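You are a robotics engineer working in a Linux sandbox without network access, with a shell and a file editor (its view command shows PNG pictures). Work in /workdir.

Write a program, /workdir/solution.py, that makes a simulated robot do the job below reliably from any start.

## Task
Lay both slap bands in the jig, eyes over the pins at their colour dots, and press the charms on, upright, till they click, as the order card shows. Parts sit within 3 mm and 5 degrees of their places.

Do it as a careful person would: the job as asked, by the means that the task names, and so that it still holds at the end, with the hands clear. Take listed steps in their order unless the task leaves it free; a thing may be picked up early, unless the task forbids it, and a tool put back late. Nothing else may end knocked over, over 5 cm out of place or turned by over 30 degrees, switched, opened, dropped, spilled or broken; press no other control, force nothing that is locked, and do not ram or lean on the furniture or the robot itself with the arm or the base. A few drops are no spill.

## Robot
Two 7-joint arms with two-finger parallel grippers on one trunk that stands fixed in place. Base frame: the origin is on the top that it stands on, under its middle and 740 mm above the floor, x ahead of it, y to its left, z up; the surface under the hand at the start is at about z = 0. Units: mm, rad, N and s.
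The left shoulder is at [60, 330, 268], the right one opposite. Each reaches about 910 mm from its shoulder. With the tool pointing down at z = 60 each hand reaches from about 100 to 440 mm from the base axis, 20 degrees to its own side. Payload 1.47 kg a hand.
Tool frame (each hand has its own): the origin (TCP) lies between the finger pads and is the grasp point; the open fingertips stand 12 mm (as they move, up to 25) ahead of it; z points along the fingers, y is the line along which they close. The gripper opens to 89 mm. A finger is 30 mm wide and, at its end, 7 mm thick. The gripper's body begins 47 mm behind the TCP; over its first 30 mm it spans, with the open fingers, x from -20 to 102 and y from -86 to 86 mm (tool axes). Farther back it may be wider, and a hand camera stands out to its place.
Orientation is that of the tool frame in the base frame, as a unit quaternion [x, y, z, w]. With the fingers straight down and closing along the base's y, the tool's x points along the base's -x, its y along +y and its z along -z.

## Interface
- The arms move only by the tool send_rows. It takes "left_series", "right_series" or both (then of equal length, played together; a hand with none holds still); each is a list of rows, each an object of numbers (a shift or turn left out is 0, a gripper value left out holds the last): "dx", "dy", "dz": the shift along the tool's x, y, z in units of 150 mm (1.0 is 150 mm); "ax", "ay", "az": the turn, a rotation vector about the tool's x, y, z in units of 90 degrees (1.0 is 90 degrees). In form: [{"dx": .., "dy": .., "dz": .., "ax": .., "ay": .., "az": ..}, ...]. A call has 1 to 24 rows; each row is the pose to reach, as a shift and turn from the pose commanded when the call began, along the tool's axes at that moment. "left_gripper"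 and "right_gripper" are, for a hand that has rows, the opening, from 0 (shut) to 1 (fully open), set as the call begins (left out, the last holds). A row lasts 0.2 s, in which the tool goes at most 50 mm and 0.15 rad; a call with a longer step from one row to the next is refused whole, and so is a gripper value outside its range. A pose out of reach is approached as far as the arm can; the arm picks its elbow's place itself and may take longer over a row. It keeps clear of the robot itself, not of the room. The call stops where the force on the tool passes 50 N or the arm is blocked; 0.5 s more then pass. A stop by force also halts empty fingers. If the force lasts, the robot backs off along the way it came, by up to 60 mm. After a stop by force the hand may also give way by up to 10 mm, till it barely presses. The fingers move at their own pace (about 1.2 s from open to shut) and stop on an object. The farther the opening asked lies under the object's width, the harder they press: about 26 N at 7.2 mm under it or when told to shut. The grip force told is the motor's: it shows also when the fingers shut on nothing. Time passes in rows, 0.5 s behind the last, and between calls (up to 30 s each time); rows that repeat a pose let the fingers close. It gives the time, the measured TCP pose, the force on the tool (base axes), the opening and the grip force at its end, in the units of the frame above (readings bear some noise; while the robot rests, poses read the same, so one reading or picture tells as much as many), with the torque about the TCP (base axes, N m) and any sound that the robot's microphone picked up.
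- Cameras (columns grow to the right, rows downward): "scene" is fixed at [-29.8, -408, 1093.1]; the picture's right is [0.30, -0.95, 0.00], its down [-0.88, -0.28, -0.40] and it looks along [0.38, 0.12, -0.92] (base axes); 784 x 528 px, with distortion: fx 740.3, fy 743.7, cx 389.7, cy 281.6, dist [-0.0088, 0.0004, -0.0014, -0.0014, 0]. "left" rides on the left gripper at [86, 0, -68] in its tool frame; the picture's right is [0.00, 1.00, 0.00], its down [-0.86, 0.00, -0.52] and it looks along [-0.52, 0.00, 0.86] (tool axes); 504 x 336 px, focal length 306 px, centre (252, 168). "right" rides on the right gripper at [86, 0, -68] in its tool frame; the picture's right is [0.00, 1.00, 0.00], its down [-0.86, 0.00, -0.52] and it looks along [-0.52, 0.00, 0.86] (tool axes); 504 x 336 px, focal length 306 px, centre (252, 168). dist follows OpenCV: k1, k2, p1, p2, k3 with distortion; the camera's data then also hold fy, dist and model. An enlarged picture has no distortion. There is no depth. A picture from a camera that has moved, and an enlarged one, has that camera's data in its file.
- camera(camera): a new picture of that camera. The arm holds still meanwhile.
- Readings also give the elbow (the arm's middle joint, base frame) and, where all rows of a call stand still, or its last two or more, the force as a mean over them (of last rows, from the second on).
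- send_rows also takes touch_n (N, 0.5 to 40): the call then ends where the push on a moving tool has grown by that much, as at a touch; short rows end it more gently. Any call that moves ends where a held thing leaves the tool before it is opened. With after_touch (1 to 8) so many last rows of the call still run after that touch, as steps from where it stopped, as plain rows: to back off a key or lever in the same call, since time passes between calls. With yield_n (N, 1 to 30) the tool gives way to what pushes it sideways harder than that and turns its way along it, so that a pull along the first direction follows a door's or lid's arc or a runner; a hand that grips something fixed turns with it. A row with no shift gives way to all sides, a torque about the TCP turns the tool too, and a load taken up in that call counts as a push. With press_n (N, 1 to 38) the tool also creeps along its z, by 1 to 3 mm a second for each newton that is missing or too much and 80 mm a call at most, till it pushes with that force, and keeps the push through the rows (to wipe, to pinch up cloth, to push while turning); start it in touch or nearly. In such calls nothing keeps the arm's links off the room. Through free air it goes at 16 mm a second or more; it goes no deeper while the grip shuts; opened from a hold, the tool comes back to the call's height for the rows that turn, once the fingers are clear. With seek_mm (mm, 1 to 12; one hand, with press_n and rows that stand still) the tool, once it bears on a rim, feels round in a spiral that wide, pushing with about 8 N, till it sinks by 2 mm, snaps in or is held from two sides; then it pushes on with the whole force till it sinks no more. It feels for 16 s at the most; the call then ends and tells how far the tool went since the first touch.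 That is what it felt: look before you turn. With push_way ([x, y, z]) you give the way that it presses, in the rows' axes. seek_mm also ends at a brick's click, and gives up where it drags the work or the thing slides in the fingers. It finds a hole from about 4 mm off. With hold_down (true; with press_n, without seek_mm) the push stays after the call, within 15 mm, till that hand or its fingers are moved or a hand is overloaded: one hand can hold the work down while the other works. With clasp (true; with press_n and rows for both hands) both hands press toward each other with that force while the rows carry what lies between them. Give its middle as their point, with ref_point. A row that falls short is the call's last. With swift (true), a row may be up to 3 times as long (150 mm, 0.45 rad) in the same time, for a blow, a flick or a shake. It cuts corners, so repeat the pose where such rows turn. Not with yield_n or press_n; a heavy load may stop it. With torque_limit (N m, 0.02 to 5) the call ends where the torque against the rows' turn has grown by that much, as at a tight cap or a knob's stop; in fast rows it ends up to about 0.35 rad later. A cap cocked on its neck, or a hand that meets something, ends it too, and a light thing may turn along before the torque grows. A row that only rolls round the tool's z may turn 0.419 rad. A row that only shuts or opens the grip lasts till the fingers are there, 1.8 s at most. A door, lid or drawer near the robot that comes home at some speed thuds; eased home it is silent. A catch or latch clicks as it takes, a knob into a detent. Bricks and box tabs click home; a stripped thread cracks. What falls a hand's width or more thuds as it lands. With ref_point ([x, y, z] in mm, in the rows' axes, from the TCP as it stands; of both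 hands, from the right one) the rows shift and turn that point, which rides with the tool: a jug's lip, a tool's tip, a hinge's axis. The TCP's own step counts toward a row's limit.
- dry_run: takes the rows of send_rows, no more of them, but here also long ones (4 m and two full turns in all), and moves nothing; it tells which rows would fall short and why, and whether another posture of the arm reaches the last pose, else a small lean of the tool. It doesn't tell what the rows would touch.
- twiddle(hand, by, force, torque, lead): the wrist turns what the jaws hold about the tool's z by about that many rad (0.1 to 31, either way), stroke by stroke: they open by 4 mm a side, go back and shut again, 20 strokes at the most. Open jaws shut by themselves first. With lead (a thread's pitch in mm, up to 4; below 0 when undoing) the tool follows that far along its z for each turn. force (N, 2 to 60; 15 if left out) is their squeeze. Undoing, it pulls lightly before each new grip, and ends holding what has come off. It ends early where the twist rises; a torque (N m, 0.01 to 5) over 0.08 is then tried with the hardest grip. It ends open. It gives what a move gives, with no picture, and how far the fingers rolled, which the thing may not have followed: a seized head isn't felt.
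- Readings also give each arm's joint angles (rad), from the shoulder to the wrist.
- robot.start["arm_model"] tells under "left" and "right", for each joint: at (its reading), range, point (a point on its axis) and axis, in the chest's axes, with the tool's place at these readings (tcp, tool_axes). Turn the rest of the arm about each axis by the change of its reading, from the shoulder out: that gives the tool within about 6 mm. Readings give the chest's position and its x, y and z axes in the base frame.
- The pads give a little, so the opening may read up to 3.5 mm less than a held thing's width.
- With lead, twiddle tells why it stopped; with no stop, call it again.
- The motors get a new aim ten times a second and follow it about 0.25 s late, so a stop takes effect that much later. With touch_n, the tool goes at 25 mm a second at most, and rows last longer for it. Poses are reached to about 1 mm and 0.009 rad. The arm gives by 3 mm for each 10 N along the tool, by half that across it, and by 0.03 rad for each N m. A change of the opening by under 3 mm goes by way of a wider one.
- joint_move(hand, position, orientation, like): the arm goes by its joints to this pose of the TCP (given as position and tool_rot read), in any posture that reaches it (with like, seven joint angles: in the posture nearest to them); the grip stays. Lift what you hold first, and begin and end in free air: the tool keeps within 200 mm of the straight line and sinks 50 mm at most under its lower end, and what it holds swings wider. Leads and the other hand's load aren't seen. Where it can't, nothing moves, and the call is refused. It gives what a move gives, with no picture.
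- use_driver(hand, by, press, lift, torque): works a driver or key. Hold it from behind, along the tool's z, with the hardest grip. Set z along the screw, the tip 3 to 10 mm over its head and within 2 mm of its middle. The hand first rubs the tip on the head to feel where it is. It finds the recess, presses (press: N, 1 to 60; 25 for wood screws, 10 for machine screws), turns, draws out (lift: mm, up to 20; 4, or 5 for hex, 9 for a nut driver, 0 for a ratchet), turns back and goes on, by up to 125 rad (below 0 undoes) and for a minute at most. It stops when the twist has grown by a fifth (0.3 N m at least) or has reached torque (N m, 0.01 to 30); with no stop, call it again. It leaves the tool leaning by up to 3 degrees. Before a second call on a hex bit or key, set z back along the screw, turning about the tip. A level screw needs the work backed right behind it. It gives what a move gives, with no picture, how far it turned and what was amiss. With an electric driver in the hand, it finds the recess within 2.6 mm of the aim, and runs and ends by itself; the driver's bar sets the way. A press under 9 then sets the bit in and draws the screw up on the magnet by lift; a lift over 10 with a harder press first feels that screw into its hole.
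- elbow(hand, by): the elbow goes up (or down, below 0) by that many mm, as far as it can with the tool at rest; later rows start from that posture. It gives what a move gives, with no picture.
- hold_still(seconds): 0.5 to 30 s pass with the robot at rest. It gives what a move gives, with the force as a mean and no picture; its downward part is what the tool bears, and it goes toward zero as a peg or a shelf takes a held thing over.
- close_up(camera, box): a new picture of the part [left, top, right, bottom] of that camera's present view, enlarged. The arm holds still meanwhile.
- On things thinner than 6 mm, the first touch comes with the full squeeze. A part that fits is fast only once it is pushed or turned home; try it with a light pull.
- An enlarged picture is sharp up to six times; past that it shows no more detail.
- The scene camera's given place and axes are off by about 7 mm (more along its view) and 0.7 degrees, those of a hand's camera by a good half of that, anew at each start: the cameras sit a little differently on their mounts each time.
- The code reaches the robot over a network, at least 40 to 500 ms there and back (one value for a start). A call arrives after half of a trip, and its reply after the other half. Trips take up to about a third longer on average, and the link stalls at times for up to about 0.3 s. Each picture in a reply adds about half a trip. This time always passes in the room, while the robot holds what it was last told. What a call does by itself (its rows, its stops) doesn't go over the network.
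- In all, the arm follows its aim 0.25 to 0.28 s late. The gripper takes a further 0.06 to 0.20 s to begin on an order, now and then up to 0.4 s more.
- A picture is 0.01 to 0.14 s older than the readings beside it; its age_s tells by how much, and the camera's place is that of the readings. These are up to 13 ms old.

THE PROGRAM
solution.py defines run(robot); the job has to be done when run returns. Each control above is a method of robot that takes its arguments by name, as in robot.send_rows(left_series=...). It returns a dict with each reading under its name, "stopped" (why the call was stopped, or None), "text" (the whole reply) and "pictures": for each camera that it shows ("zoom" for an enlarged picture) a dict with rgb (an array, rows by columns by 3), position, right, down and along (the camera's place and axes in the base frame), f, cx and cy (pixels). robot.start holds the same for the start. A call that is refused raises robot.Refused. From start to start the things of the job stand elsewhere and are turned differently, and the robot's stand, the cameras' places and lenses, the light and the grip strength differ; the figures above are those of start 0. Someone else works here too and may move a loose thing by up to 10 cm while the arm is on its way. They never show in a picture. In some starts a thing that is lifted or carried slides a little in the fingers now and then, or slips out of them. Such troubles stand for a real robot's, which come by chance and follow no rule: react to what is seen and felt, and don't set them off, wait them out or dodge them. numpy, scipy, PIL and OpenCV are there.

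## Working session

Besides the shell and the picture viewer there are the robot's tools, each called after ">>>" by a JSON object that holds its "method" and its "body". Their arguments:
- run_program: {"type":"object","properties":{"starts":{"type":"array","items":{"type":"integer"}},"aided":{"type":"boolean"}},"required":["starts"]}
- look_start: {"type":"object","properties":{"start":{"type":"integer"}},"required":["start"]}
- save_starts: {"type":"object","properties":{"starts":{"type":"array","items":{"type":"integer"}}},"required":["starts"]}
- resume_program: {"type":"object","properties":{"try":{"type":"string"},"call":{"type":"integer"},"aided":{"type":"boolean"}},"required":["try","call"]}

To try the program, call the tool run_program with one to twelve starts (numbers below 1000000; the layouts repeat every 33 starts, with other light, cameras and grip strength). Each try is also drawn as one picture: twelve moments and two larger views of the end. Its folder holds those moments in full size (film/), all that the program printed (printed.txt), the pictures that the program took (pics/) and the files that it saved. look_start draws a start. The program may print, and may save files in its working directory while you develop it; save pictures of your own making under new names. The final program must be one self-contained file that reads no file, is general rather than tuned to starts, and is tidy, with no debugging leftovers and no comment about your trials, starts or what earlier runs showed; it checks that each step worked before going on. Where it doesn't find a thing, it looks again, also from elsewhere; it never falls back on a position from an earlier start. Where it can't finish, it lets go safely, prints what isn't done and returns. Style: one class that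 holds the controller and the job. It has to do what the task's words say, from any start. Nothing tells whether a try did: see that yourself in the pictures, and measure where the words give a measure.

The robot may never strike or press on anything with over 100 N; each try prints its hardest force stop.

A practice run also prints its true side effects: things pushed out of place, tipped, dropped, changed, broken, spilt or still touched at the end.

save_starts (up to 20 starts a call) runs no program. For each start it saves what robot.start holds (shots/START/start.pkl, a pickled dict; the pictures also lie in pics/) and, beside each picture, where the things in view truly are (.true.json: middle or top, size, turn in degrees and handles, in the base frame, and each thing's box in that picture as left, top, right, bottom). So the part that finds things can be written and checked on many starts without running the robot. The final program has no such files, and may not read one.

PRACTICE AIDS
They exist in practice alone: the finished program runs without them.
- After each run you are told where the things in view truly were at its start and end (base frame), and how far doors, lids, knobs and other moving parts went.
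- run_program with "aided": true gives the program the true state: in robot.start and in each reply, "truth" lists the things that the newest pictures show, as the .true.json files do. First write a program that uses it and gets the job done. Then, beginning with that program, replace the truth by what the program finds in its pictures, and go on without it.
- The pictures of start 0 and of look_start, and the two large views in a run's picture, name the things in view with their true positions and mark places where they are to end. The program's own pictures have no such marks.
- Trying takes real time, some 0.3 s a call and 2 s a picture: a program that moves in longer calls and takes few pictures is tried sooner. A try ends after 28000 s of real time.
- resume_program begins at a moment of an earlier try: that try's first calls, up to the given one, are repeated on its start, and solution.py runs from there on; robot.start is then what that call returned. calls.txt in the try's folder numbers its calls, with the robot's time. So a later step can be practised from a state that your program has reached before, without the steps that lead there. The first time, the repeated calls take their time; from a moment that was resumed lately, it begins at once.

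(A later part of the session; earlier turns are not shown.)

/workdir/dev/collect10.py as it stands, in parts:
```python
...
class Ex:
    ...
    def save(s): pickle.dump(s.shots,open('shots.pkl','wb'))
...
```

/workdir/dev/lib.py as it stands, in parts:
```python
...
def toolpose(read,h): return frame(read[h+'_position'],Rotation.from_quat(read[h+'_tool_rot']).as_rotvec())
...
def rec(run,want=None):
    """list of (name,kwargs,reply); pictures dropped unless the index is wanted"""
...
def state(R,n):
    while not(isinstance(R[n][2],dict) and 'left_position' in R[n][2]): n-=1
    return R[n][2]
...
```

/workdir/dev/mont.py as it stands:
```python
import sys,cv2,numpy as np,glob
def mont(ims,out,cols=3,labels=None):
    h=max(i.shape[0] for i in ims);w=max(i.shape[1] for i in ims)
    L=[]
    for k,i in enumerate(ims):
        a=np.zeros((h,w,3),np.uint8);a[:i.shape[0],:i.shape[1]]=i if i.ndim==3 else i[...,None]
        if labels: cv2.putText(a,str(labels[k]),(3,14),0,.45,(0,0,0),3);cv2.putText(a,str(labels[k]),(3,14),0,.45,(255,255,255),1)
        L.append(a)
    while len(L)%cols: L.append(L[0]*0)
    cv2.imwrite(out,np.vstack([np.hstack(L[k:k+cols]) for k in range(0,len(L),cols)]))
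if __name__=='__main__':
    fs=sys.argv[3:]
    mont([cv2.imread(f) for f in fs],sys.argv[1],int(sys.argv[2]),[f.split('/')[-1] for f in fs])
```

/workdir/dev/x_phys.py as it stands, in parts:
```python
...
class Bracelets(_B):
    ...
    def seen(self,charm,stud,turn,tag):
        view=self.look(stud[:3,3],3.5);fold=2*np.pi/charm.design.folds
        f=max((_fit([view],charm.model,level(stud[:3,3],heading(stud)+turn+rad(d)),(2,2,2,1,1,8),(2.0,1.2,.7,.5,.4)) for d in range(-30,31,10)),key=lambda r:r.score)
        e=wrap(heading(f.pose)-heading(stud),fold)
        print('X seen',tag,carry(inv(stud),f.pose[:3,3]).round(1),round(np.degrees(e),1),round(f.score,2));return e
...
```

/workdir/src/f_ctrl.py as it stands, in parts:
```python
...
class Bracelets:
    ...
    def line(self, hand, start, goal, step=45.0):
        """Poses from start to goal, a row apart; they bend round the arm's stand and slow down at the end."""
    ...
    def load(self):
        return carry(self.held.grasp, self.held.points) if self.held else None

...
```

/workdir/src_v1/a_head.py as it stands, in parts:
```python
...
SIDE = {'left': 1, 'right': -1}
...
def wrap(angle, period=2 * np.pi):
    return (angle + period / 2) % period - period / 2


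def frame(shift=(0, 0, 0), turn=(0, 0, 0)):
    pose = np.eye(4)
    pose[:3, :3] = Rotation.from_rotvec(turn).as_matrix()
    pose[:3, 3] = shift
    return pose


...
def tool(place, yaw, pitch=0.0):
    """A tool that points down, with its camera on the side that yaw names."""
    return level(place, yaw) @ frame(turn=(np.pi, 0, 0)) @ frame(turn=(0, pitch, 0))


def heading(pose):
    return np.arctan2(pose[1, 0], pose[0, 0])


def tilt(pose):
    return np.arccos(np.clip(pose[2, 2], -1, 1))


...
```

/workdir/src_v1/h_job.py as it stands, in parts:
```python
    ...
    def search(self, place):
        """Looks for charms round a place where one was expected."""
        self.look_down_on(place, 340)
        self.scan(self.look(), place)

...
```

View /workdir/runs/013_start3/film.png

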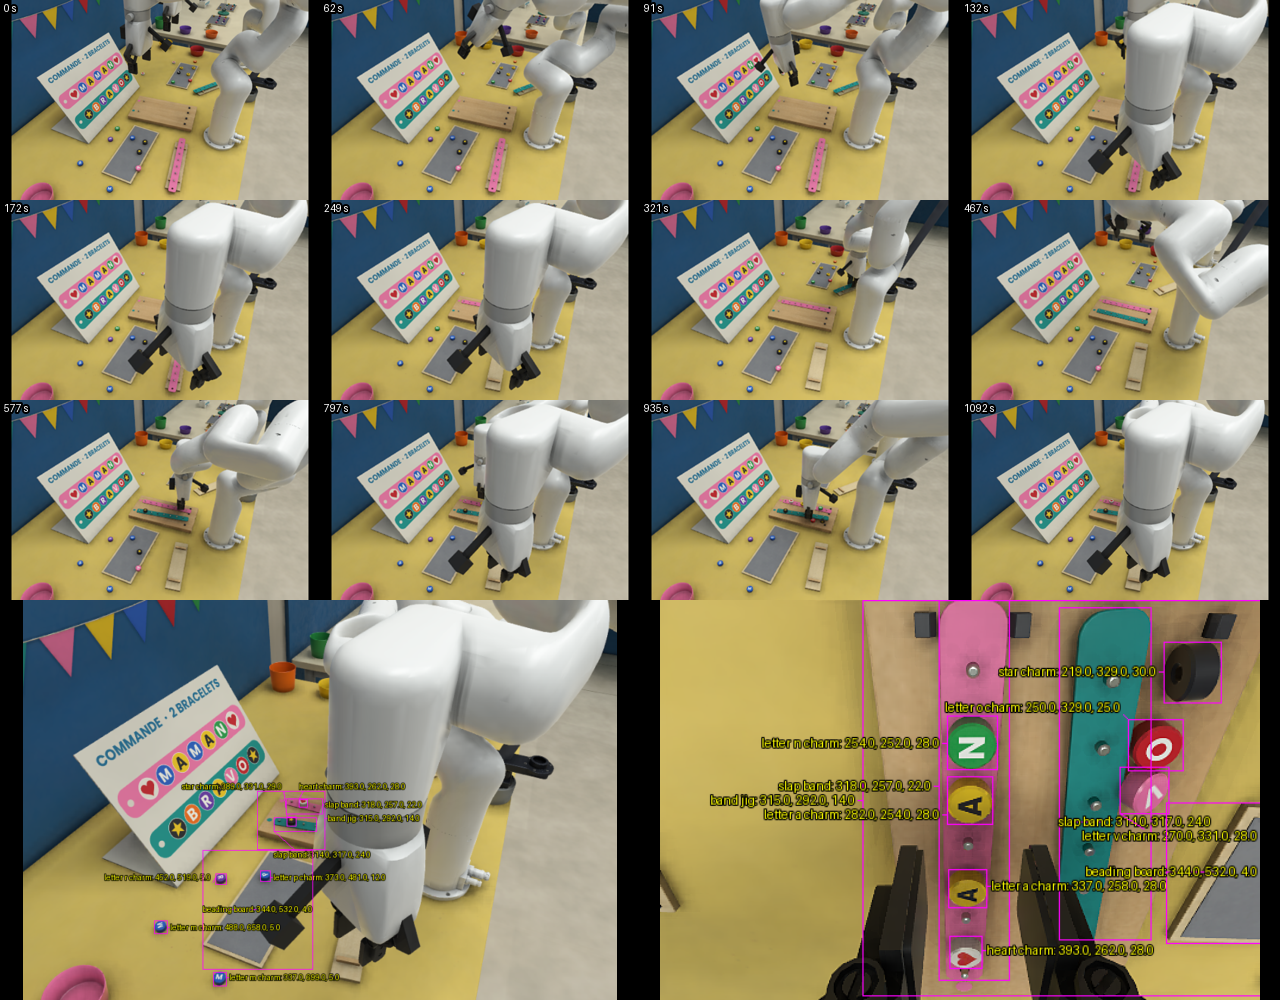

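```bash
cd /workdir; grep -n -B12 -A26 "X ---- charm 0" runs/013_start3/log.txt | cut -c1-200 | sed 's/bring_charm.//'; grep -n -B3 -A2 "50 N\|passed\|force stop" runs/013_start3/log.txt | cut -c1-300 | head
```

```text
301-#318 t502.4 use/park R22 [108.0, -721.7, 299.8] F[-0.8, 0.9, -0.3] w89.2  
302-#321 t507.7 travel L15 [310.7, 478.7, 97.1] F[0.5, -1.0, -0.2] w31.5 {'gripper': 0.36} 
303-#322 pic measure_charm left [169, 94, 337, 206]
304-   charm 4 317.4 480.4 17.1 y-26.28 t0.0 s0.943 rim0.90 k1.149 [0.02 0.  ]
305-#324 t511.7 take L3 [317.5, 480.9, 52.0] F[0.6, 0.0, -0.3] w31.5 {'gripper': 0.36} 
306-#325 t513.5 take L4 [317.8, 480.2, 35.8] F[0.1, 0.5, -0.4] w31.5 {'touch_n': 5.0} 
307-#326 t516.0 take/grip L1 [317.8, 480.1, 35.8] F[0.3, -0.4, -0.7] w19.9 {'gripper': 0.13} 
308-#328 t519.2 press_charm/travel L8 [390.1, 336.8, 99.8] F[0.2, 0.9, 0.6] w19.9  
309-#329 pic press_charm left [195, 202, 321, 286]
310-   fit press_charm charm 387.9 336.5 79.7 y-27.90 t0.2 d[-1.5 -1.1 -1.5] s0.97 [0.9, 1.0, 1.0]
311-#330 pic press_charm left [100, 14, 415, 224]
312-   fit press_charm BAND 312.5 327.3 22.7 y-175.03 t0.0 d[ 2.7 -0.2 -0.3] s0.92 [1.0, 0.8, 1.0, 0.0, 0.0, 0.0, 0.0, 0.0, 0.0]
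313:X ---- charm 0 design 4 x -76.0 yaw 4 0 0 grasp [-1.1 -1.3 20. ] seat z 52.7
314-#331 t522.9 press_charm L4 [390.4, 334.0, 60.0] F[0.4, 0.8, 0.1] w19.9  
315-#332 t524.3 press_charm/settle L2 [390.9, 333.0, 60.3] F[0.8, 0.2, 0.3] w19.9  
316-#333 t525.8 press_charm/settle L2 [389.7, 332.5, 60.3] F[-0.3, 1.0, -0.5] w19.9  
317-#334 t527.9 press_charm L6 [390.1, 333.7, 54.7] F[-0.5, 1.0, 0.5] w19.9 {'touch_n': 14.0} ['heard: snap', "stopped in row 5 (left hand): the force on the tool changed by as much as was
318-X pressed snap=True [390.1, 333.7, 54.7] 8.9 F [-0.5, 1.0, 0.5] M [0.02, -0.02, -0.01] 19.9 stopped in row 5 (left hand): the force on the too
319-#335 pic press_charm left [195, 198, 321, 282]
320-X in fingers yaw 4.6 0.9
321-#336 t530.3 let_go/grip L1 [389.3, 333.1, 54.8] F[-0.5, 0.1, -0.2] w31.8 {'gripper': 0.36} 
322-#337 t532.2 press_charm/let_go L3 [388.9, 332.0, 81.6] F[1.1, 0.1, 0.1] w31.8  
323-#338 t533.6 press_charm L2 [388.2, 332.6, 100.2] F[0.6, -0.7, 0.0] w31.8  
324-#339 pic press_charm/seen left [184, 129, 328, 225]
325-X seen after press [-0.7  0.3  0.5] 5.1 0.97
326-#340 t536.5 press_charm L3 [390.1, 333.7, 67.6] F[0.5, 0.0, -0.2] w31.8  
327-#341 t538.3 press_charm L3 [390.1, 332.1, 54.1] F[-0.3, 0.8, 0.2] w31.8 {'touch_n': 5.0} 
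328-#342 t540.6 press_charm/grip L1 [390.1, 332.1, 54.2] F[-0.1, 0.6, 0.3] w19.5 {'gripper': 0.13} 
329-X regrip [390.1, 332.1, 54.2] 4.4 F [-0.1, 0.6, 0.3] M [-0.04, 0.03, -0.02] 19.5 
330-#343 t542.2 press_charm L2 [390.0, 332.1, 54.2] F[-1.2, 0.2, 3.3] w19.5 {'torque_limit': 0.35} 
331-X twist -1.7 [390.0, 332.1, 54.2] 2.9 F [-1.2, 0.2, 3.3] M [0.02, 0.17, 0.05] 19.5 
332-#344 t543.8 press_charm L2 [389.9, 332.1, 54.2] F[0.9, 1.9, 2.5] w19.5 {'torque_limit': 0.35} 
333-X twist -3.4 [389.9, 332.1, 54.2] 1.1 F [0.9, 1.9, 2.5] M [-0.01, 0.06, 0.05] 19.5 
334-#345 t545.3 press_charm L2 [388.9, 332.3, 54.0] F[-0.2, 1.0, 3.0] w19.5 {'torque_limit': 0.35} 
335-X twist -5.1 [388.9, 332.3, 54.0] -0.5 F [-0.2, 1.0, 3.0] M [-0.01, 0.0, 0.02] 19.5 
336-#346 t547.0 press_charm/grip L1 [389.0, 332.1, 53.1] F[0.5, 0.1, 0.2] w32.8 {'gripper': 0.36} 
337-#347 t548.7 press_charm L3 [388.5, 332.4, 77.1] F[0.3, -0.1, -0.3] w32.8  
338-#348 t550.2 press_charm L2 [390.2, 334.2, 101.0] F[0.5, -0.5, -0.7] w32.8  
339-#349 pic press_charm/seen left [186, 132, 330, 228]
591-X ---- charm 6 design 7 x 36.0 yaw 0 -3 1 grasp [ 0.9 -1.4 17.9] seat z 51.0
592-#569 t931.3 bring_charm/press_charm L4 [280.2, 324.4, 60.2] F[-0.5, 0.5, 0.1] w19.5  
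593-#570 t932.8 press_charm/settle L2 [281.4, 325.2, 59.9] F[-0.8, 1.2, 2.4] w19.5  
594:#571 t934.6 bring_charm/press_charm L6 [282.4, 324.8, 56.8] F[0.2, 0.6, 0.3] w19.5 {'touch_n': 14.0} ['stops so far: 1, the hardest at 50 N', 'stopped in row 4 (left hand): the force on the tool passed its limit at 50 N (the readings are from after the stop); the commanded pose is now the measur
595-X pressed snap=False [282.4, 324.8, 56.8] -164.5 F [0.2, 0.6, 0.3] M [-0.02, -0.03, 0.03] 19.5 stopped in row 4 (left hand): the force on the too
596:#572 t952.3 bring_charm/press_charm L3 [285.6, 327.5, 54.5] F[2.7, 0.6, 5.7] w19.5 {'press_n': 20.0, 'seek_mm': 3.0} ['the left tool went since the first touch: [2.5, 2.6, -2.2]', 'stops so far: 1, the hardest at 50 N']
597-X seek snap=False [285.6, 327.5, 54.5] -164.7 F [2.7, 0.6, 5.7] M [-0.05, -0.06, 0.04] 19.5 
598:X ['chest axes: [[1.0, 0.0, 0.0001], [0.0, 1.0, 0.0001], [-0.0001, -0.0001, 1.0]]', 'stops so far: 1, the hardest at 50 N']
599-#573 pic bring_charm/press_charm left [194, 182, 320, 266]
600-X in fingers yaw -0.8 0.95
```

```bash
cd /workdir; for s in 2 3 7 11; do echo "=== $s"; grep -B9 -E "Setback: (no hand can|the charm could|the thing is not)" runs/013_start$s/log.txt | cut -c1-220 | grep -v " pic " ; done | head -120
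```

```text
=== 2
   charm 1 518.7 94.4 10.7 y-109.66 t0.0 s0.992 rim0.93 k0.990 [-0.06  0.07]
#537 t567.4 use/park L19 [109.9, 721.6, 301.4] F[0.1, 0.7, -0.4] w31.5  
#538 dry ["right hand would fall short: row 15, 16, 17 (row 15: the arm would meet the robot's body; short by 12.0 mm and 0.785 rad; another posture of the arm reaches the last pose)"]
#539 dry ["right hand would fall short: row 15, 16, 17 (row 15: the arm would meet the robot's body; short by 11.0 mm and 0.733 rad; another posture of the arm reaches the last pose)"]
#540 dry ["left hand would fall short: row 18, 19, 20, 21, 22 (row 18: the arm would meet the robot's body; short by 5.0 mm and 1.344 rad; another posture of the arm reaches the last pose)"]
#541 dry ["left hand would fall short: row 18, 19, 20, 21, 22 (row 18: the arm would meet the robot's body; short by 5.0 mm and 1.222 rad; another posture of the arm reaches the last pose)"]
#544 t573.4 bring_charm/travel L19 [520.1, 93.3, 98.8] F[1.0, -0.4, 0.1] w31.5 {'gripper': 0.36} 
   charm 1 518.8 94.1 10.4 y-109.64 t0.0 s0.993 rim0.91 k0.990 [-0.05  0.05]
Setback: the charm could not be brought into a good grasp
=== 3
#528 t868.5 bring_charm/press_charm L3 [392.9, 260.8, 79.0] F[0.3, -1.3, 0.2] w31.6  
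#529 t870.4 bring_charm/press_charm L3 [393.7, 262.7, 99.8] F[0.5, -0.9, 0.3] w31.6  
X seen after twist [ 0.7 -0.   0.9] -0.3 0.76
#531 dry ['left hand would fall short: row 6, 7, 8, 9, 10, 11, 12, 13, 14, 15, 16, 17 (row 6: joint 7 at its end (1 is at the shoulder); short by 10.0 mm and 2.164 rad; another posture of the arm reaches the last pose)']
#532 dry ['left hand would fall short: row 9, 10, 11, 12, 13, 14, 15 (row 9: joint 7 at its end (1 is at the shoulder); short by 10.0 mm and 2.164 rad; another posture of the arm reaches the last pose)']
#533 dry ['left hand would fall short: row 8, 9, 10, 11, 12, 13, 14, 15, 16 (row 8: joint 7 at its end (1 is at the shoulder); short by 11.0 mm and 2.391 rad; another posture of the arm reaches the last pose)']
#534 dry ['left hand would fall short: row 8, 9, 10, 11, 12, 13, 14, 15, 16, 17, 18 (row 8: joint 7 at its end (1 is at the shoulder); short by 10.0 mm and 2.409 rad; another posture of the arm reaches the last pose)']
#535 dry ['left hand would fall short: row 8, 9, 10, 11, 12, 13, 14, 15, 16, 17, 18, 19 (row 8: joint 7 at its end (1 is at the shoulder); short by 9.0 mm and 2.269 rad; another posture of the arm reaches the last pose)'
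Setback: no hand can take this charm
--
#616 dry ["right hand would fall short: row 17, 18, 19 (row 17: the arm would meet the robot's body; short by 4.0 mm and 0.908 rad; another posture of the arm reaches the last pose)"]
#617 dry ["right hand would fall short: row 16, 17, 18, 19 (row 16: the arm would meet the robot's body; short by 4.0 mm and 0.96 rad; another posture of the arm reaches the last pose)"]
#618 dry ["right hand would fall short: row 16, 17, 18, 19 (row 16: the arm would meet the robot's body; short by 4.0 mm and 0.96 rad; another posture of the arm reaches the last pose)"]
#621 t1029.5 bring_charm/travel R23 [372.5, -103.9, 99.7] F[-0.3, -0.8, -0.5] w32.7 {'gripper': 0.36} ['stops so far: 1, the hardest at 50 N']
   charm 2 373.5 -102.3 18.3 y-26.69 t0.0 s0.994 rim1.00 k0.984 [-0.5  -0.14]
#624 t1033.7 bring_charm/take R3 [373.2, -101.0, 48.7] F[-0.4, -0.9, -0.5] w32.7 {'gripper': 0.36} ['stops so far: 1, the hardest at 50 N']
#625 t1035.4 bring_charm/take R3 [373.6, -104.0, 37.7] F[-0.2, -0.1, 0.3] w32.7 {'touch_n': 5.0} ['stops so far: 1, the hardest at 50 N']
#626 t1037.1 take/grip R1 [373.6, -103.9, 37.8] F[0.5, -0.3, 0.0] w11.3 {'gripper': 0.13} ['stops so far: 1, the hardest at 50 N']
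Setback: the thing is not in the fingers
=== 7
   charm 0 470.6 -430.5 10.6 y8.87 t0.0 s0.993 rim1.00 k1.010 [-0.09 -0.02]
#367 dry ["right hand would fall short: row 15, 16, 17 (row 15: the arm would meet the robot's body; short by 8.0 mm and 2.443 rad; another posture of the arm reaches the last pose)"]
#368 dry ["right hand would fall short: row 16, 17, 18 (row 16: the arm would meet the robot's body; short by 8.0 mm and 2.269 rad; another posture of the arm reaches the last pose)"]
#369 dry ["right hand would fall short: row 15, 16, 17 (row 15: the arm would meet the robot's body; short by 8.0 mm and 2.443 rad; another posture of the arm reaches the last pose)"]
#370 dry ["right hand would fall short: row 15, 16, 17 (row 15: the arm would meet the robot's body; short by 8.0 mm and 2.443 rad; another posture of the arm reaches the last pose)"]
#371 dry ['right hand would fall short: row 9, 10, 11, 12, 13, 14, 15, 16, 17, 18 (row 9: joint 7 at its end (1 is at the shoulder); short by 4.0 mm and 1.693 rad; another posture of the arm reaches the last pose)']
#372 dry ['right hand would fall short: row 10, 11, 12, 13, 14, 15, 16, 17, 18, 19 (row 10: joint 7 at its end (1 is at the shoulder); short by 3.0 mm and 1.431 rad; another posture of the arm reaches the last pose)']
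#373 dry ['right hand would fall short: row 10, 11, 12, 13, 14, 15, 16, 17, 18, 19, 20 (row 10: joint 7 at its end (1 is at the shoulder); short by 3.0 mm and 1.588 rad; another posture of the arm reaches the last pose)'
#374 dry ['right hand would fall short: row 9, 10, 11, 12, 13, 16, 17, 18, 19, 20 (row 9: joint 2, 7 at its end (1 is at the shoulder); short by 4.0 mm and 1.71 rad; another posture of the arm reaches the last pose)']
Setback: no hand can take this charm
--
#380 dry ['right hand would fall short: row 9, 10, 11, 12, 17, 18, 19, 20 (row 9: joint 2, 7 at its end (1 is at the shoulder); short by 1.0 mm and 1.134 rad; another posture of the arm reaches the last pose)']
#381 dry ['right hand would fall short: row 9, 10, 11, 12, 17, 18, 19, 20 (row 9: joint 2, 7 at its end (1 is at the shoulder); short by 1.0 mm and 1.134 rad; another posture of the arm reaches the last pose)']
#382 dry ['right hand would fall short: row 8, 9, 10, 11, 15, 16, 17, 18, 19 (row 8: joint 2, 7 at its end (1 is at the shoulder); short by 3.0 mm and 1.309 rad; another posture of the arm reaches the last pose)']
#383 dry ['right hand would fall short: row 8, 9, 10, 11, 15, 16, 17, 18, 19 (row 8: joint 2, 7 at its end (1 is at the shoulder); short by 3.0 mm and 1.309 rad; another posture of the arm reaches the last pose)']
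#384 dry ['right hand would fall short: row 8, 9, 10, 11, 15, 16, 17, 18, 19 (row 8: joint 7 at its end (1 is at the shoulder); short by 4.0 mm and 1.309 rad; another posture of the arm reaches the last pose)']
#385 dry ['right hand would fall short: row 16, 17, 18, 19, 20, 21, 22 (row 16: joint 2, 7 at its end (1 is at the shoulder); short by 23.0 mm and 1.571 rad; another posture of the arm reaches the last pose)']
#386 dry ['right hand would fall short: row 12, 13, 14, 15, 16, 17, 18, 19, 20, 21, 22, 23 (row 12: joint 2, 7 at its end (1 is at the shoulder); short by 2.0 mm and 1.344 rad; another posture of the arm reaches the last
#387 dry ['right hand would fall short: row 12, 13, 14, 15, 16, 17, 18, 19, 20, 21, 22, 23, 24 (row 12: joint 2, 7 at its end (1 is at the shoulder); short by 2.0 mm and 1.344 rad; another posture of the arm reaches the 
#388 dry ['right hand would fall short: row 8, 9, 10, 11, 12, 13, 14, 15, 16 (row 8: joint 2, 7 at its end (1 is at the shoulder); short by 3.0 mm and 1.1 rad; another posture of the arm reaches the last pose)']
Setback: no hand can take this charm
#389 t338.9 <module>/recover R2 [471.0, -429.5, 99.3] F[0.2, 0.2, -0.4] w32.1  
#390 dry ["right hand would fall short: row 19, 20, 21, 22, 23 (row 19: the arm would meet the robot's body; short by 17.0 mm and 2.513 rad; another posture of the arm reaches the last pose)"]
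#391 dry ["right hand would fall short: row 18, 19, 20, 21, 22 (row 18: the arm would meet the robot's body; short by 17.0 mm and 2.496 rad; another posture of the arm reaches the last pose)"]
#392 dry ['right hand would fall short: row 16, 17, 18, 19, 20, 21, 22, 23 (row 16: joint 2, 7 at its end (1 is at the shoulder); short by 19.0 mm and 1.344 rad; another posture of the arm reaches the last pose)']
#393 dry ['right hand would fall short: row 12, 13, 14, 15, 16, 17, 18, 19, 20, 21, 22, 23 (row 12: joint 7 at its end (1 is at the shoulder); short by 5.0 mm and 1.187 rad; another posture of the arm reaches the last po
Setback: no hand can take this charm
=== 11
#452 t417.1 use/park L22 [109.6, 720.8, 298.3] F[0.8, 0.3, -0.1] w88.6  
#455 t419.4 bring_charm/travel R8 [443.4, -109.0, 99.6] F[1.1, 0.0, 0.6] w31.8 {'gripper': 0.36} 
   charm 3 442.2 -109.2 8.0 y-86.75 t0.0 s0.974 rim0.97 k0.999 [ 0.16 -0.18]
#458 t421.7 bring_charm/take R3 [441.7, -108.8, 40.0] F[0.9, 0.4, -0.3] w31.8 {'gripper': 0.36} 
#459 t423.0 bring_charm/take R3 [442.5, -109.5, 26.8] F[0.0, -0.5, 0.4] w31.8 {'touch_n': 5.0} 
#460 t424.2 take/grip R1 [442.6, -109.5, 26.9] F[0.7, 0.0, 0.9] w11.9 {'gripper': 0.13} 
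Setback: the thing is not in the fingers
--
#571 t611.3 bring_charm/press_charm R3 [333.6, -258.1, 53.4] F[0.6, 0.8, 2.9] w19.7 {'torque_limit': 0.35} 
X twist -27.7 [333.6, -258.1, 53.4] -124.3 F [0.6, 0.8, 2.9] M [-0.05, -0.05, 0.01] 19.7 
#572 t612.5 bring_charm/press_charm R3 [333.1, -258.6, 53.1] F[-1.2, 1.1, 2.6] w19.7 {'torque_limit': 0.35} 
X twist -41.5 [333.1, -258.6, 53.1] -138.1 F [-1.2, 1.1, 2.6] M [-0.01, 0.01, 0.0] 19.7 
#573 t613.7 press_charm/grip R1 [333.1, -257.7, 52.7] F[-0.3, 2.4, 0.8] w31.9 {'gripper': 0.36} 
#574 t614.9 bring_charm/press_charm R3 [332.6, -258.1, 76.8] F[0.8, 0.4, 0.0] w31.7  
#575 t616.9 bring_charm/press_charm R7 [333.7, -258.9, 99.8] F[0.7, -0.4, -0.4] w31.7  
X seen after twist [ 0.1  0.1 -0.5] -6.7 0.31
Setback: no hand can take this charm
```

```bash
cd /workdir; cat > /tmp/a.py <<'EOF'
exec(open('/workdir/dev/lib.py').read())
import re
B={'left':np.array([60,330.]),'right':np.array([60,-330.])}
def rr(h,T):
    v=T[:2,3]-B[h];b=np.arctan2(v[1],v[0]);return round(norm(v)),round(np.degrees(b)),round(np.degrees(wrap(np.arctan2(T[0,1],-T[1,1])-b))),round(T[2,3])
allp=[]
for s in (2,3,7,11,21):
    R=rec(f'013_start{s}');seen=set()
    if s==2:
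        m=R[0][2]['arm_model']['left'];print({k:np.round(v,3).tolist() for k,v in m.items()})
    for n,(name,k,r) in enumerate(R):
        if name=='send_rows' and isinstance(r,dict):
            for h in SIDE:
                if h+'_series' in k: allp.append((s,n,h=='left',*rr(h,toolpose(r,h)),np.degrees(np.pi-tilt(toolpose(r,h))),*r[h+'_joint angles']))
        if name=='dry_run' and isinstance(r,dict) and 'short' in r['text']:
            h='left' if 'left_series' in k else 'right';st=state(R,n);P=toolpose(st,h)
            T=[P@frame(np.array([w['dx'],w['dy'],w['dz']])*150,np.array([w['ax'],w['ay'],w['az']])*np.pi/2) for w in k[h+'_series']]
            m=re.search(r'\(row (\d+): ([^;]*);',r['text']);i=int(m.group(1))-1
            key=(h,m.group(2)[:12],rr(h,P))
            if key in seen: continue
            seen.add(key)
            print(s,n,h[0],m.group(2)[:24],'from',rr(h,P),st[h+'_joint angles'],'prev',rr(h,T[max(i-1,0)]),'fail',rr(h,T[i]),'end',rr(h,T[-1]))
np.save('/tmp/allp.npy',np.array(allp,float))
EOF
python3 /tmp/a.py | cut -c1-900
```

```text
Traceback (most recent call last):
  File "/tmp/a.py", line 10, in <module>
    m=R[0][2]['arm_model']['left'];print({k:np.round(v,3).tolist() for k,v in m.items()})
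                                            ~~~~~~~~^^^^^
numpy._core._exceptions._UFuncOutputCastingError: Cannot cast ufunc 'multiply' output from dtype('float64') to dtype('bool') with casting rule 'same_kind'
```

```bash
cd /workdir; sed -i "s/print({k:np.round(v,3).tolist() for k,v in m.items()})/print(m)/" /tmp/a.py; python3 /tmp/a.py | cut -c1-1100
```

```text
{'at': [0.76079, 0.06842, 0.09425, 1.76348, -0.00663, 1.30987, -2.28516], 'range': [[-3.05433, 3.05433], [-2.02458, 2.05949], [-3.05433, 3.05433], [-0.05236, 3.15905], [-3.05433, 3.05433], [-1.65806, 3.10669], [-3.05433, 3.05433]], 'point': [[60.0, 330.0, 0.0], [60.0, 330.0, 0.0], [74.5, 316.2, 292.3], [108.9, 276.6, 288.8], [339.1, 11.9, 275.3], [339.1, 11.9, 275.3], [388.9, -45.6, 178.3]], 'axis': [[0.0, 0.0, -1.0], [0.6895, 0.7243, 0.0], [-0.0495, 0.0472, -0.9977], [0.7544, 0.6563, -0.0064], [-0.6329, 0.73, 0.2579], [0.7556, 0.6551, 0.0], [0.0, 0.0, 1.0]], 'slides': [False, False, False, False, False, False, False], 'tcp': [388.9, -45.6, 28.5], 'tool_axes': [[-1.0, 0.0, 0.0], [0.0, 1.0, 0.0], [0.0, 0.0, -1.0]]}
2 38 r joint 2, 7 at its end (1 from (315, 28, 152, 366) [0.155, -1.019, 0.34, 2.552, 0.094, 1.075, -2.754] prev (267, 25, -23, 282) fail (263, 24, -37, 275) end (242, 22, -117, 236)
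2 39 r the arm would meet the r from (315, 28, 152, 366) [0.155, -1.019, 0.34, 2.552, 0.094, 1.075, -2.754] prev (254, 37, -34, 256) fail (250, 38, -48, 248) end (244, 39, -69, 236)
2 69 l the arm would meet the r from (395, 82, -22, 300) [-0.56, -0.4, -0.731, 2.117, -0.269, 1.337, -0.143] prev (300, -51, -68, 261) fail (317, -62, -73, 252) end (552, -71, -122, 235)
2 70 l joint 7 at its end (1 is from (395, 82, -22, 300) [-0.56, -0.4, -0.731, 2.117, -0.269, 1.337, -0.143] prev (516, -62, -58, 238) fail (554, -63, -64, 235) end (554, -63, -64, 235)
2 92 l the arm would meet the o from (559, -68, 31, 239) [0.744, 0.161, 0.518, 1.902, -0.288, 0.906, 0.756] prev (612, -70, -6, 230) fail (620, -70, -11, 229) end (642, -71, -27, 225)
2 162 r the arm would meet the r from (208, 20, 32, 145) [0.021, -1.292, 0.195, 3.157, 0.421, 1.121, -0.969] prev (210, 21, 23, 145) fail (211, 22, 14, 144) end (231, 32, -85, 143)
2 434 l joint 3, 7 at its end (1 from (656, -63, -131, 100) [-1.552, -0.916, 2.375, 1.281, 0.625, 1.175, -2.597] prev (573, -68, 47, 90) fail (592, -71, 58, 90) end (592, -71, 58, 51)
2 437 r the arm would meet the r from (392, -83, 23, 299) [0.679, -1.641, -0.738, 1.983, -1.23, 2.349, 0.682] prev (407, 44, 66, 90) fail (352, 41, 85, 90) end (221, 27, 140, 51)
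2 495 l the arm would meet the r from (393, 82, -23, 300) [-0.539, -0.419, -0.749, 2.122, -0.295, 1.347, -0.131] prev (448, -60, -44, 90) fail (464, -63, -66, 90) end (517, -69, -134, 51)
2 504 l the arm would meet the r from (395, 82, -23, 303) [-0.548, -0.414, -0.738, 2.115, -0.284, 1.344, -0.14] prev (448, -60, -44, 90) fail (464, -63, -66, 90) end (517, -69, -134, 51)
2 513 l the arm would meet the r from (395, 82, -22, 301) [-0.559, -0.408, -0.731, 2.119, -0.274, 1.34, -0.145] prev (448, -60, -44, 90) fail (464, -63, -66, 90) end (517, -69, -134, 51)
2 522 l the arm would meet the r from (391, 83, -23, 301) [-0.578, -0.419, -0.726, 2.126, -0.284, 1.349, -0.145] prev (448, -60, -44, 90) fail (464, -63, -66, 90) end (517, -69, -134, 51)
2 531 l the arm would meet the r from (390, 83, -23, 299) [-0.579, -0.417, -0.726, 2.131, -0.278, 1.342, -0.148] prev (448, -60, -44, 90) fail (464, -63, -66, 90) end (517, -69, -134, 51)
2 540 l the arm would meet the r from (395, 83, -23, 301) [-0.609, -0.389, -0.702, 2.115, -0.258, 1.34, -0.166] prev (448, -60, -44, 90) fail (464, -63, -66, 90) end (517, -69, -134, 51)
2 547 l the arm would meet the r from (517, -27, 27, 101) [0.178, 0.333, 0.312, 2.018, -0.138, 0.813, 0.569] prev (469, -66, -103, 90) fail (501, -68, -117, 90) end (517, -69, -124, 51)
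2 644 r the arm would meet the r from (289, 15, -30, 100) [0.297, -0.421, -0.024, 2.862, -0.035, 0.677, 0.56] prev (243, 46, 113, 90) fail (243, 49, 118, 90) end (243, 49, 118, 51)
2 651 r the arm would meet the r from (433, -18, -44, 100) [-0.044, 0.079, -0.276, 2.358, 0.028, 0.705, 0.757] prev (245, 24, 86, 90) fail (243, 31, 95, 90) end (243, 49, 118, 51)
3 18 r the arm would meet the r from (395, -83, 23, 298) [-0.756, -0.354, -0.59, 2.128, -0.197, 1.312, -0.22] prev (418, 58, 57, 346) fail (488, 61, 68, 351) end (740, 66, 114, 367)
3 37 l the arm would meet the r from (272, 14, 155, 367) [-0.934, -1.136, 0.187, 2.566, 0.625, 1.417, 2.124] prev (243, -3, -5, 290) fail (241, -4, -19, 283) end (237, -16, -117, 235)
3 78 r the arm is stretched from (649, 71, -63, 233) [-1.054, -0.813, 2.009, 1.405, 0.433, 1.126, 0.913] prev (700, 68, -13, 235) fail (706, 67, -6, 236) end (713, 67, 0, 236)
3 89 r the arm is stretched from (660, 66, 31, 239) [-1.508, -0.597, 2.41, 1.398, 0.614, 1.127, -0.89] prev (696, 65, 5, 233) fail (703, 65, -1, 232) end (740, 64, -27, 226)
3 125 l joint 2, 7 at its end (1 from (290, -10, -123, 143) [0.979, -0.606, -0.925, 2.644, -0.29, 1.056, -1.965] prev (263, -22, 67, 142) fail (262, -22, 70, 142) end (262, -22, 70, 142)
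3 482 r joint 7 at its end (1 is from (651, 65, -60, 102) [-1.543, -0.89, 2.402, 1.304, 0.616, 1.175, 0.735] prev (662, 60, 104, 90) fail (683, 60, 124, 90) end (686, 60, 127, 51)
3 485 l joint 7 at its end (1 is from (393, 83, -23, 300) [-0.278, -0.555, -0.925, 2.108, -0.447, 1.408, 0.0] prev (433, -21, -96, 90) fail (407, -19, -114, 90) end (346, -11, -162, 51)
3 486 r joint 7 at its end (1 is from (393, -82, 22, 303) [-2.655, 1.417, 2.258, 2.0, -1.093, 2.101, 0.578] prev (517, 32, 86, 116) fail (603, 36, 103, 93) end (686, 60, -53, 51)
3 487 r the arm would meet the r from (393, -82, 22, 303) [-2.655, 1.417, 2.258, 2.0, -1.093, 2.101, 0.578] prev (588, 58, 43, 90) fail (613, 58, 67, 90) end (686, 60, 137, 51)
3 531 l joint 7 at its end (1 is from (340, -11, -163, 100) [0.168, -0.216, 0.035, 2.684, 0.003, 0.667, -2.852] prev (367, 9, -26, 95) fail (378, 13, 3, 94) end (275, 0, -163, 51)
3 537 l joint 2, 7 at its end (1 from (340, -11, -163, 100) [0.168, -0.215, 0.035, 2.683, 0.003, 0.667, -2.852] prev (303, 30, -48, 93) fail (313, 36, -30, 92) end (219, -2, -161, 51)
3 546 l the arm would meet the r from (349, 50, 14, 100) [-0.845, -0.185, -0.023, 2.651, -0.01, 0.67, 0.257] prev (229, 15, -121, 90) fail (225, 11, -133, 90) end (220, -2, -161, 51)
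3 592 l joint 2, 7 at its end (1 from (533, -54, -153, 97) [0.857, 0.37, 0.098, 1.958, -0.051, 0.813, -2.627] prev (274, -18, -15, 90) fail (260, -12, -5, 90) end (247, -1, 8, 51)
3 602 l joint 7 at its end (1 is from (533, -54, -153, 97) [0.857, 0.37, 0.098, 1.958, -0.051, 0.813, -2.627] prev (535, -54, 11, 91) fail (535, -54, 27, 90) end (242, -19, -154, 51)
3 605 r the arm would meet the r from (393, -82, 23, 303) [-2.658, 1.415, 2.257, 2.004, -1.091, 2.096, 0.578] prev (526, 61, 53, 90) fail (558, 64, 74, 90) end (625, 69, 119, 51)
3 614 r the arm would meet the r from (388, 36, -62, 103) [-0.981, 0.874, 1.677, 2.431, -1.007, 1.121, 1.826] prev (569, 64, 82, 90) fail (591, 66, 97, 90) end (625, 69, 119, 51)
7 38 r joint 2, 7 at its end (1 from (308, 15, 165, 365) [0.197, -1.031, 0.115, 2.602, -0.052, 1.047, -2.847] prev (256, 18, -5, 287) fail (251, 18, -20, 280) end (223, 20, -117, 236)
7 39 r the arm would meet the r from (308, 15, 165, 365) [0.197, -1.031, 0.115, 2.602, -0.052, 1.047, -2.847] prev (233, 34, -32, 255) fail (229, 36, -47, 247) end (223, 38, -70, 235)
7 69 l the arm would meet the r from (396, 82, -23, 303) [-0.852, -0.328, -0.504, 2.114, -0.161, 1.319, -0.251] prev (300, -53, -67, 261) fail (328, -63, -73, 253) end (568, -71, -122, 235)
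7 92 l the arm would meet the o from (575, -69, 31, 238) [0.431, 0.297, 0.909, 1.827, -0.478, 0.965, 0.883] prev (605, -70, 10, 233) fail (612, -70, 5, 232) end (656, -71, -27, 225)
7 136 r the arm would meet the r from (208, -72, 32, 226) [-1.204, -1.302, -0.178, 2.941, -0.035, 1.274, -0.579] prev (224, 13, 120, 90) fail (224, 23, 135, 90) end (258, 35, 163, 42)
7 144 r the arm would meet the r from (209, -73, 33, 228) [-1.208, -1.292, -0.185, 2.929, -0.038, 1.278, -0.581] prev (225, 13, 120, 90) fail (225, 23, 135, 90) end (258, 35, 163, 42)
7 152 r the arm would meet the r from (210, -72, 33, 228) [-1.206, -1.286, -0.19, 2.93, -0.035, 1.272, -0.581] prev (225, 13, 120, 90) fail (225, 23, 135, 90) end (258, 35, 163, 42)
7 168 r the arm would meet the r from (209, -72, 33, 228) [-1.204, -1.281, -0.185, 2.925, -0.038, 1.279, -0.579] prev (224, 13, 120, 90) fail (224, 23, 135, 90) end (258, 35, 163, 42)
7 329 l joint 7 at its end (1 is from (624, -69, -93, 100) [0.408, 1.175, 1.335, 1.436, -1.152, 1.405, -1.065] prev (600, -62, 72, 90) fail (631, -64, 82, 90) end (631, -64, 82, 51)
7 367 r the arm would meet the r from (423, -13, -158, 101) [-0.901, 0.059, 0.667, 2.391, -0.059, 0.707, 2.794] prev (329, 13, -20, 90) fail (324, 17, -7, 90) end (323, 19, 0, 51)
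7 371 r joint 7 at its end (1 is from (423, -13, -158, 101) [-0.901, 0.059, 0.667, 2.391, -0.059, 0.707, 2.794] prev (380, -15, 8, 94) fail (393, -15, 32, 93) end (305, 49, 0, 28)
7 374 r joint 2, 7 at its end (1 from (423, -13, -158, 101) [-0.901, 0.059, 0.667, 2.391, -0.059, 0.707, 2.794] prev (366, -16, 6, 95) fail (377, -15, 30, 94) end (305, 49, 0, 28)
7 376 r joint 2, 7 at its end (1 from (422, -13, -157, 101) [-0.902, 0.058, 0.667, 2.393, -0.058, 0.705, 2.791] prev (366, -28, 27, 94) fail (361, -31, 54, 93) end (267, 19, 0, 51)
7 384 r joint 7 at its end (1 is from (422, -13, -157, 101) [-0.902, 0.058, 0.667, 2.393, -0.058, 0.705, 2.791] prev (369, -29, 28, 94) fail (364, -31, 55, 93) end (261, 19, 0, 51)
7 390 r the arm would meet the r from (423, -14, -157, 99) [-0.902, 0.063, 0.665, 2.391, -0.063, 0.702, 2.791] prev (300, 26, -26, 90) fail (300, 34, -18, 90) end (305, 49, 0, 36)
7 392 r joint 2, 7 at its end (1 from (423, -14, -157, 99) [-0.902, 0.063, 0.665, 2.391, -0.063, 0.702, 2.791] prev (330, -47, 52, 90) fail (300, -33, 46, 90) end (305, 49, 0, 36)
7 393 r joint 7 at its end (1 is from (423, -14, -157, 99) [-0.902, 0.063, 0.665, 2.391, -0.063, 0.702, 2.791] prev (364, -51, 59, 90) fail (364, -51, 63, 62) end (305, 49, 0, 36)
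11 38 r joint 2, 7 at its end (1 from (330, 28, 152, 368) [0.124, -0.965, 0.363, 2.522, 0.098, 1.044, -2.758] prev (268, 18, -15, 286) fail (264, 17, -29, 280) end (236, 9, -117, 236)
11 70 l the arm would meet the r from (394, 82, -23, 302) [-0.585, -0.4, -0.719, 2.114, -0.265, 1.346, -0.157] prev (300, -57, -62, 259) fail (360, -63, -73, 253) end (607, -70, -122, 235)
11 71 l joint 7 at its end (1 is from (394, 82, -23, 302) [-0.585, -0.4, -0.719, 2.114, -0.265, 1.346, -0.157] prev (567, -63, -57, 237) fail (607, -64, -64, 234) end (607, -64, -64, 234)
11 77 l the arm is stretched from (667, -67, 0, 232) [0.859, 0.862, 0.668, 0.887, -0.487, 1.522, 0.195] prev (667, -63, 36, 227) fail (668, -63, 42, 227) end (668, -62, 54, 225)
11 87 l the arm is stretched from (612, -68, 31, 238) [0.709, 0.377, 0.623, 1.662, -0.445, 0.998, 0.838] prev (672, -70, -11, 229) fail (679, -70, -16, 227) end (694, -70, -27, 225)
11 216 r joint 2, 7 at its end (1 from (206, 5, 95, 228) [0.017, -0.956, -0.159, 2.765, 0.122, 1.393, -1.85] prev (220, 20, -94, 90) fail (221, 21, -108, 90) end (222, 21, -111, 42)
11 242 l the arm would meet the o from (614, -71, 162, 71) [0.997, 0.677, 0.298, 1.583, -0.234, 0.911, 2.976] prev (601, -72, 98, 119) fail (600, -72, 91, 123) end (591, -73, 48, 142)
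11 513 r joint 2, 7 at its end (1 from (298, 20, 71, 100) [-0.267, -0.456, 0.674, 2.801, 0.398, 0.749, -1.529] prev (282, 4, -86, 90) fail (282, 9, -99, 90) end (282, 9, -99, 51)
21 38 r joint 2, 7 at its end (1 from (328, 23, 156, 366) [0.127, -0.963, 0.298, 2.548, 0.056, 1.023, -2.789] prev (306, 25, -22, 282) fail (304, 25, -37, 275) end (294, 25, -119, 236)
21 69 l the arm would meet the r from (392, 82, -22, 298) [-0.855, -0.346, -0.503, 2.142, -0.164, 1.304, -0.243] prev (300, -43, -70, 260) fail (313, -54, -75, 252) end (541, -65, -121, 235)
21 70 l joint 7 at its end (1 is from (392, 82, -22, 298) [-0.855, -0.346, -0.503, 2.142, -0.164, 1.304, -0.243] prev (506, -56, -58, 237) fail (543, -57, -64, 235) end (543, -57, -64, 235)
21 104 l joint 3, 7 at its end (1 from (208, -60, -124, 228) [-1.25, 1.196, 2.388, 2.656, -0.431, 1.58, -1.648] prev (408, -61, 51, 90) fail (447, -61, 67, 90) end (525, -60, 99, 42)
21 106 l joint 2, 7 at its end (1 from (208, -60, -124, 228) [-1.25, 1.196, 2.388, 2.656, -0.431, 1.58, -1.648] prev (212, -64, 52, 141) fail (213, -65, 84, 125) end (525, -60, -81, 42)
21 113 l joint 3, 7 at its end (1 from (207, -59, -125, 229) [-1.255, 1.204, 2.384, 2.653, -0.435, 1.592, -1.653] prev (408, -61, 51, 90) fail (447, -60, 67, 90) end (525, -60, 99, 42)
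21 115 l joint 2, 7 at its end (1 from (207, -59, -125, 229) [-1.255, 1.204, 2.384, 2.653, -0.435, 1.592, -1.653] prev (211, -64, 52, 141) fail (212, -65, 84, 126) end (525, -60, -81, 42)
21 122 l joint 3, 7 at its end (1 from (206, -60, -125, 228) [-1.255, 1.203, 2.384, 2.656, -0.435, 1.59, -1.651] prev (408, -61, 51, 90) fail (447, -61, 67, 90) end (525, -60, 99, 42)
21 124 l joint 2, 7 at its end (1 from (206, -60, -125, 228) [-1.255, 1.203, 2.384, 2.656, -0.435, 1.59, -1.651] prev (211, -64, 52, 141) fail (212, -65, 84, 125) end (525, -60, -81, 42)
21 131 l joint 3, 7 at its end (1 from (207, -60, -124, 228) [-1.251, 1.201, 2.382, 2.656, -0.435, 1.587, -1.649] prev (408, -61, 51, 90) fail (447, -61, 67, 90) end (525, -60, 99, 42)
21 133 l joint 2, 7 at its end (1 from (207, -60, -124, 228) [-1.251, 1.201, 2.382, 2.656, -0.435, 1.587, -1.649] prev (212, -64, 52, 141) fail (213, -65, 84, 125) end (525, -60, -81, 42)
```

```bash
cd /workdir; cat > src/a_tail_arm.py <<'EOF'

# ---------------------------------------------------------------- the arms

def forward(arm, angles):
    """The tool's pose at these joint angles."""
    pose = np.eye(4)
    for point, axis, change in zip(arm.points, arm.axes, angles - arm.at):
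        pose = pose @ frame(point, axis * change) @ frame(-point)
    return pose @ arm.tool


def upright_posture(arm, goal, bearing, roll):
    """Joint angles that reach the goal with the elbow straight over the arm's line."""
    angles = np.array([-bearing, 0.0, 0.0, 2.2, 0.0, 0.9, 0.0])
    angles[6] = wrap(heading(forward(arm, angles)) - bearing - roll) * 0 + roll * np.sign(arm.axes[6] @ -arm.tool[:3, 2]) * ROLL_SIGN
    return angles
EOF
rm src/a_tail_arm.py; python3 - <<'EOF'
import pickle,numpy as np
a=np.load('/tmp/allp.npy')
for left in (1,0):
    m=(a[:,2]==left)&(abs(a[:,10])<.08)&(a[:,7]<1)
    print(left,a[m][::max(1,m.sum()//5)][:,3:].round(2))
for s in (9,1,5):
    d=pickle.load(open(f'/workdir/shots/{s}/start.pkl','rb'));print(s,d['left_position'],d['right_position'],d['chest position'] if 'chest position' in d else list(d))
print(d['arm_model']['right'])
EOF
```

```text
1 [[ 2.56e+02 -1.00e+00  8.00e+00  5.40e+01  8.70e-01  7.00e-02 -3.70e-01
  -6.00e-02  3.00e+00 -7.00e-02  5.10e-01  2.00e-01]
 [ 2.49e+02  0.00e+00  4.00e+00  6.90e+01  7.70e-01  6.00e-02 -4.80e-01
  -7.00e-02  3.01e+00 -8.00e-02  6.00e-01  1.30e-01]
 [ 3.40e+02 -1.20e+01 -1.75e+02  7.80e+01  5.10e-01  1.70e-01 -1.50e-01
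   4.00e-02  2.71e+00  0.00e+00  5.80e-01 -3.05e+00]
 [ 3.41e+02 -1.10e+01 -1.63e+02  5.30e+01  7.20e-01  1.50e-01 -7.00e-02
   6.00e-02  2.72e+00 -1.00e-02  4.80e-01 -2.84e+00]
 [ 3.40e+02 -1.20e+01 -1.51e+02  5.20e+01  5.80e-01  1.40e-01 -6.00e-02
   7.00e-02  2.71e+00 -1.00e-02  5.00e-01 -2.62e+00]
 [ 3.49e+02  5.00e+01  1.40e+01  1.00e+02  3.20e-01 -8.40e-01 -1.80e-01
  -2.00e-02  2.65e+00 -1.00e-02  6.70e-01  2.60e-01]]
0 [[ 4.00e+02 -8.90e+01 -9.10e+01  3.41e+02  0.00e+00 -1.50e+00 -2.70e-01
  -4.00e-02  1.99e+00 -1.00e-02  1.41e+00  1.60e+00]
 [ 3.94e+02 -8.20e+01  2.20e+01  2.99e+02  2.60e-01 -1.52e+00 -2.90e-01
   7.00e-02  2.13e+00  2.00e-02  1.30e+00 -4.10e-01]
 [ 2.88e+02  1.70e+01 -2.90e+01  1.00e+02  0.00e+00  3.50e-01 -4.10e-01
  -7.00e-02  2.85e+00 -4.00e-02  7.00e-01  5.50e-01]
 [ 4.00e+02 -8.90e+01 -9.10e+01  3.39e+02  1.10e-01 -1.55e+00 -2.70e-01
  -0.00e+00  2.00e+00  0.00e+00  1.41e+00  1.59e+00]
 [ 4.01e+02 -8.90e+01 -9.10e+01  3.40e+02  0.00e+00 -1.53e+00 -2.60e-01
  -2.00e-02  1.99e+00 -0.00e+00  1.41e+00  1.59e+00]
 [ 3.94e+02 -8.30e+01  2.30e+01  3.03e+02  1.10e-01 -1.40e+00 -2.90e-01
  -4.00e-02  2.12e+00 -1.00e-02  1.31e+00 -3.90e-01]]
9 [462.7, -0.5, 349.9] [384.2, -454.2, 321.4] [0.0, -0.0, 267.9]
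1 [389.0, -44.6, 285.3] [422.1, -464.2, 282.0] [-0.1, -0.0, 267.9]
5 [462.0, -26.4, 286.6] [348.7, -389.3, 342.1] [-0.1, -0.2, 268.0]
{'at': [-0.91298, -0.73147, 0.46792, 2.25305, 0.30596, 1.56434, 2.58623], 'range': [[-3.05433, 3.05433], [-2.02458, 2.05949], [-3.05433, 3.05433], [-0.05236, 3.15905], [-3.05433, 3.05433], [-1.65806, 3.10669], [-3.05433, 3.05433]], 'point': [[60.0, -330.0, 0.0], [60.0, -330.0, 0.0], [-59.7, -175.1, 218.1], [-19.6, -188.2, 249.4], [284.1, -349.2, 321.1], [284.1, -349.2, 321.1], [348.7, -389.3, 224.1]], 'axis': [[0.0, 0.0, 1.0], [0.7913, 0.6114, 0.0], [-0.4084, 0.5286, 0.7442], [0.501, 0.8113, -0.3013], [0.8497, -0.5272, -0.0064], [0.5272, 0.8498, 0.0], [0.0, 0.0, -1.0]], 'slides': [False, False, False, False, False, False, False], 'tcp': [348.7, -389.3, 74.3], 'tool_axes': [[-1.0, 0.0, 0.0], [0.0, 1.0, 0.0], [0.0, 0.0, -1.0]]}
```

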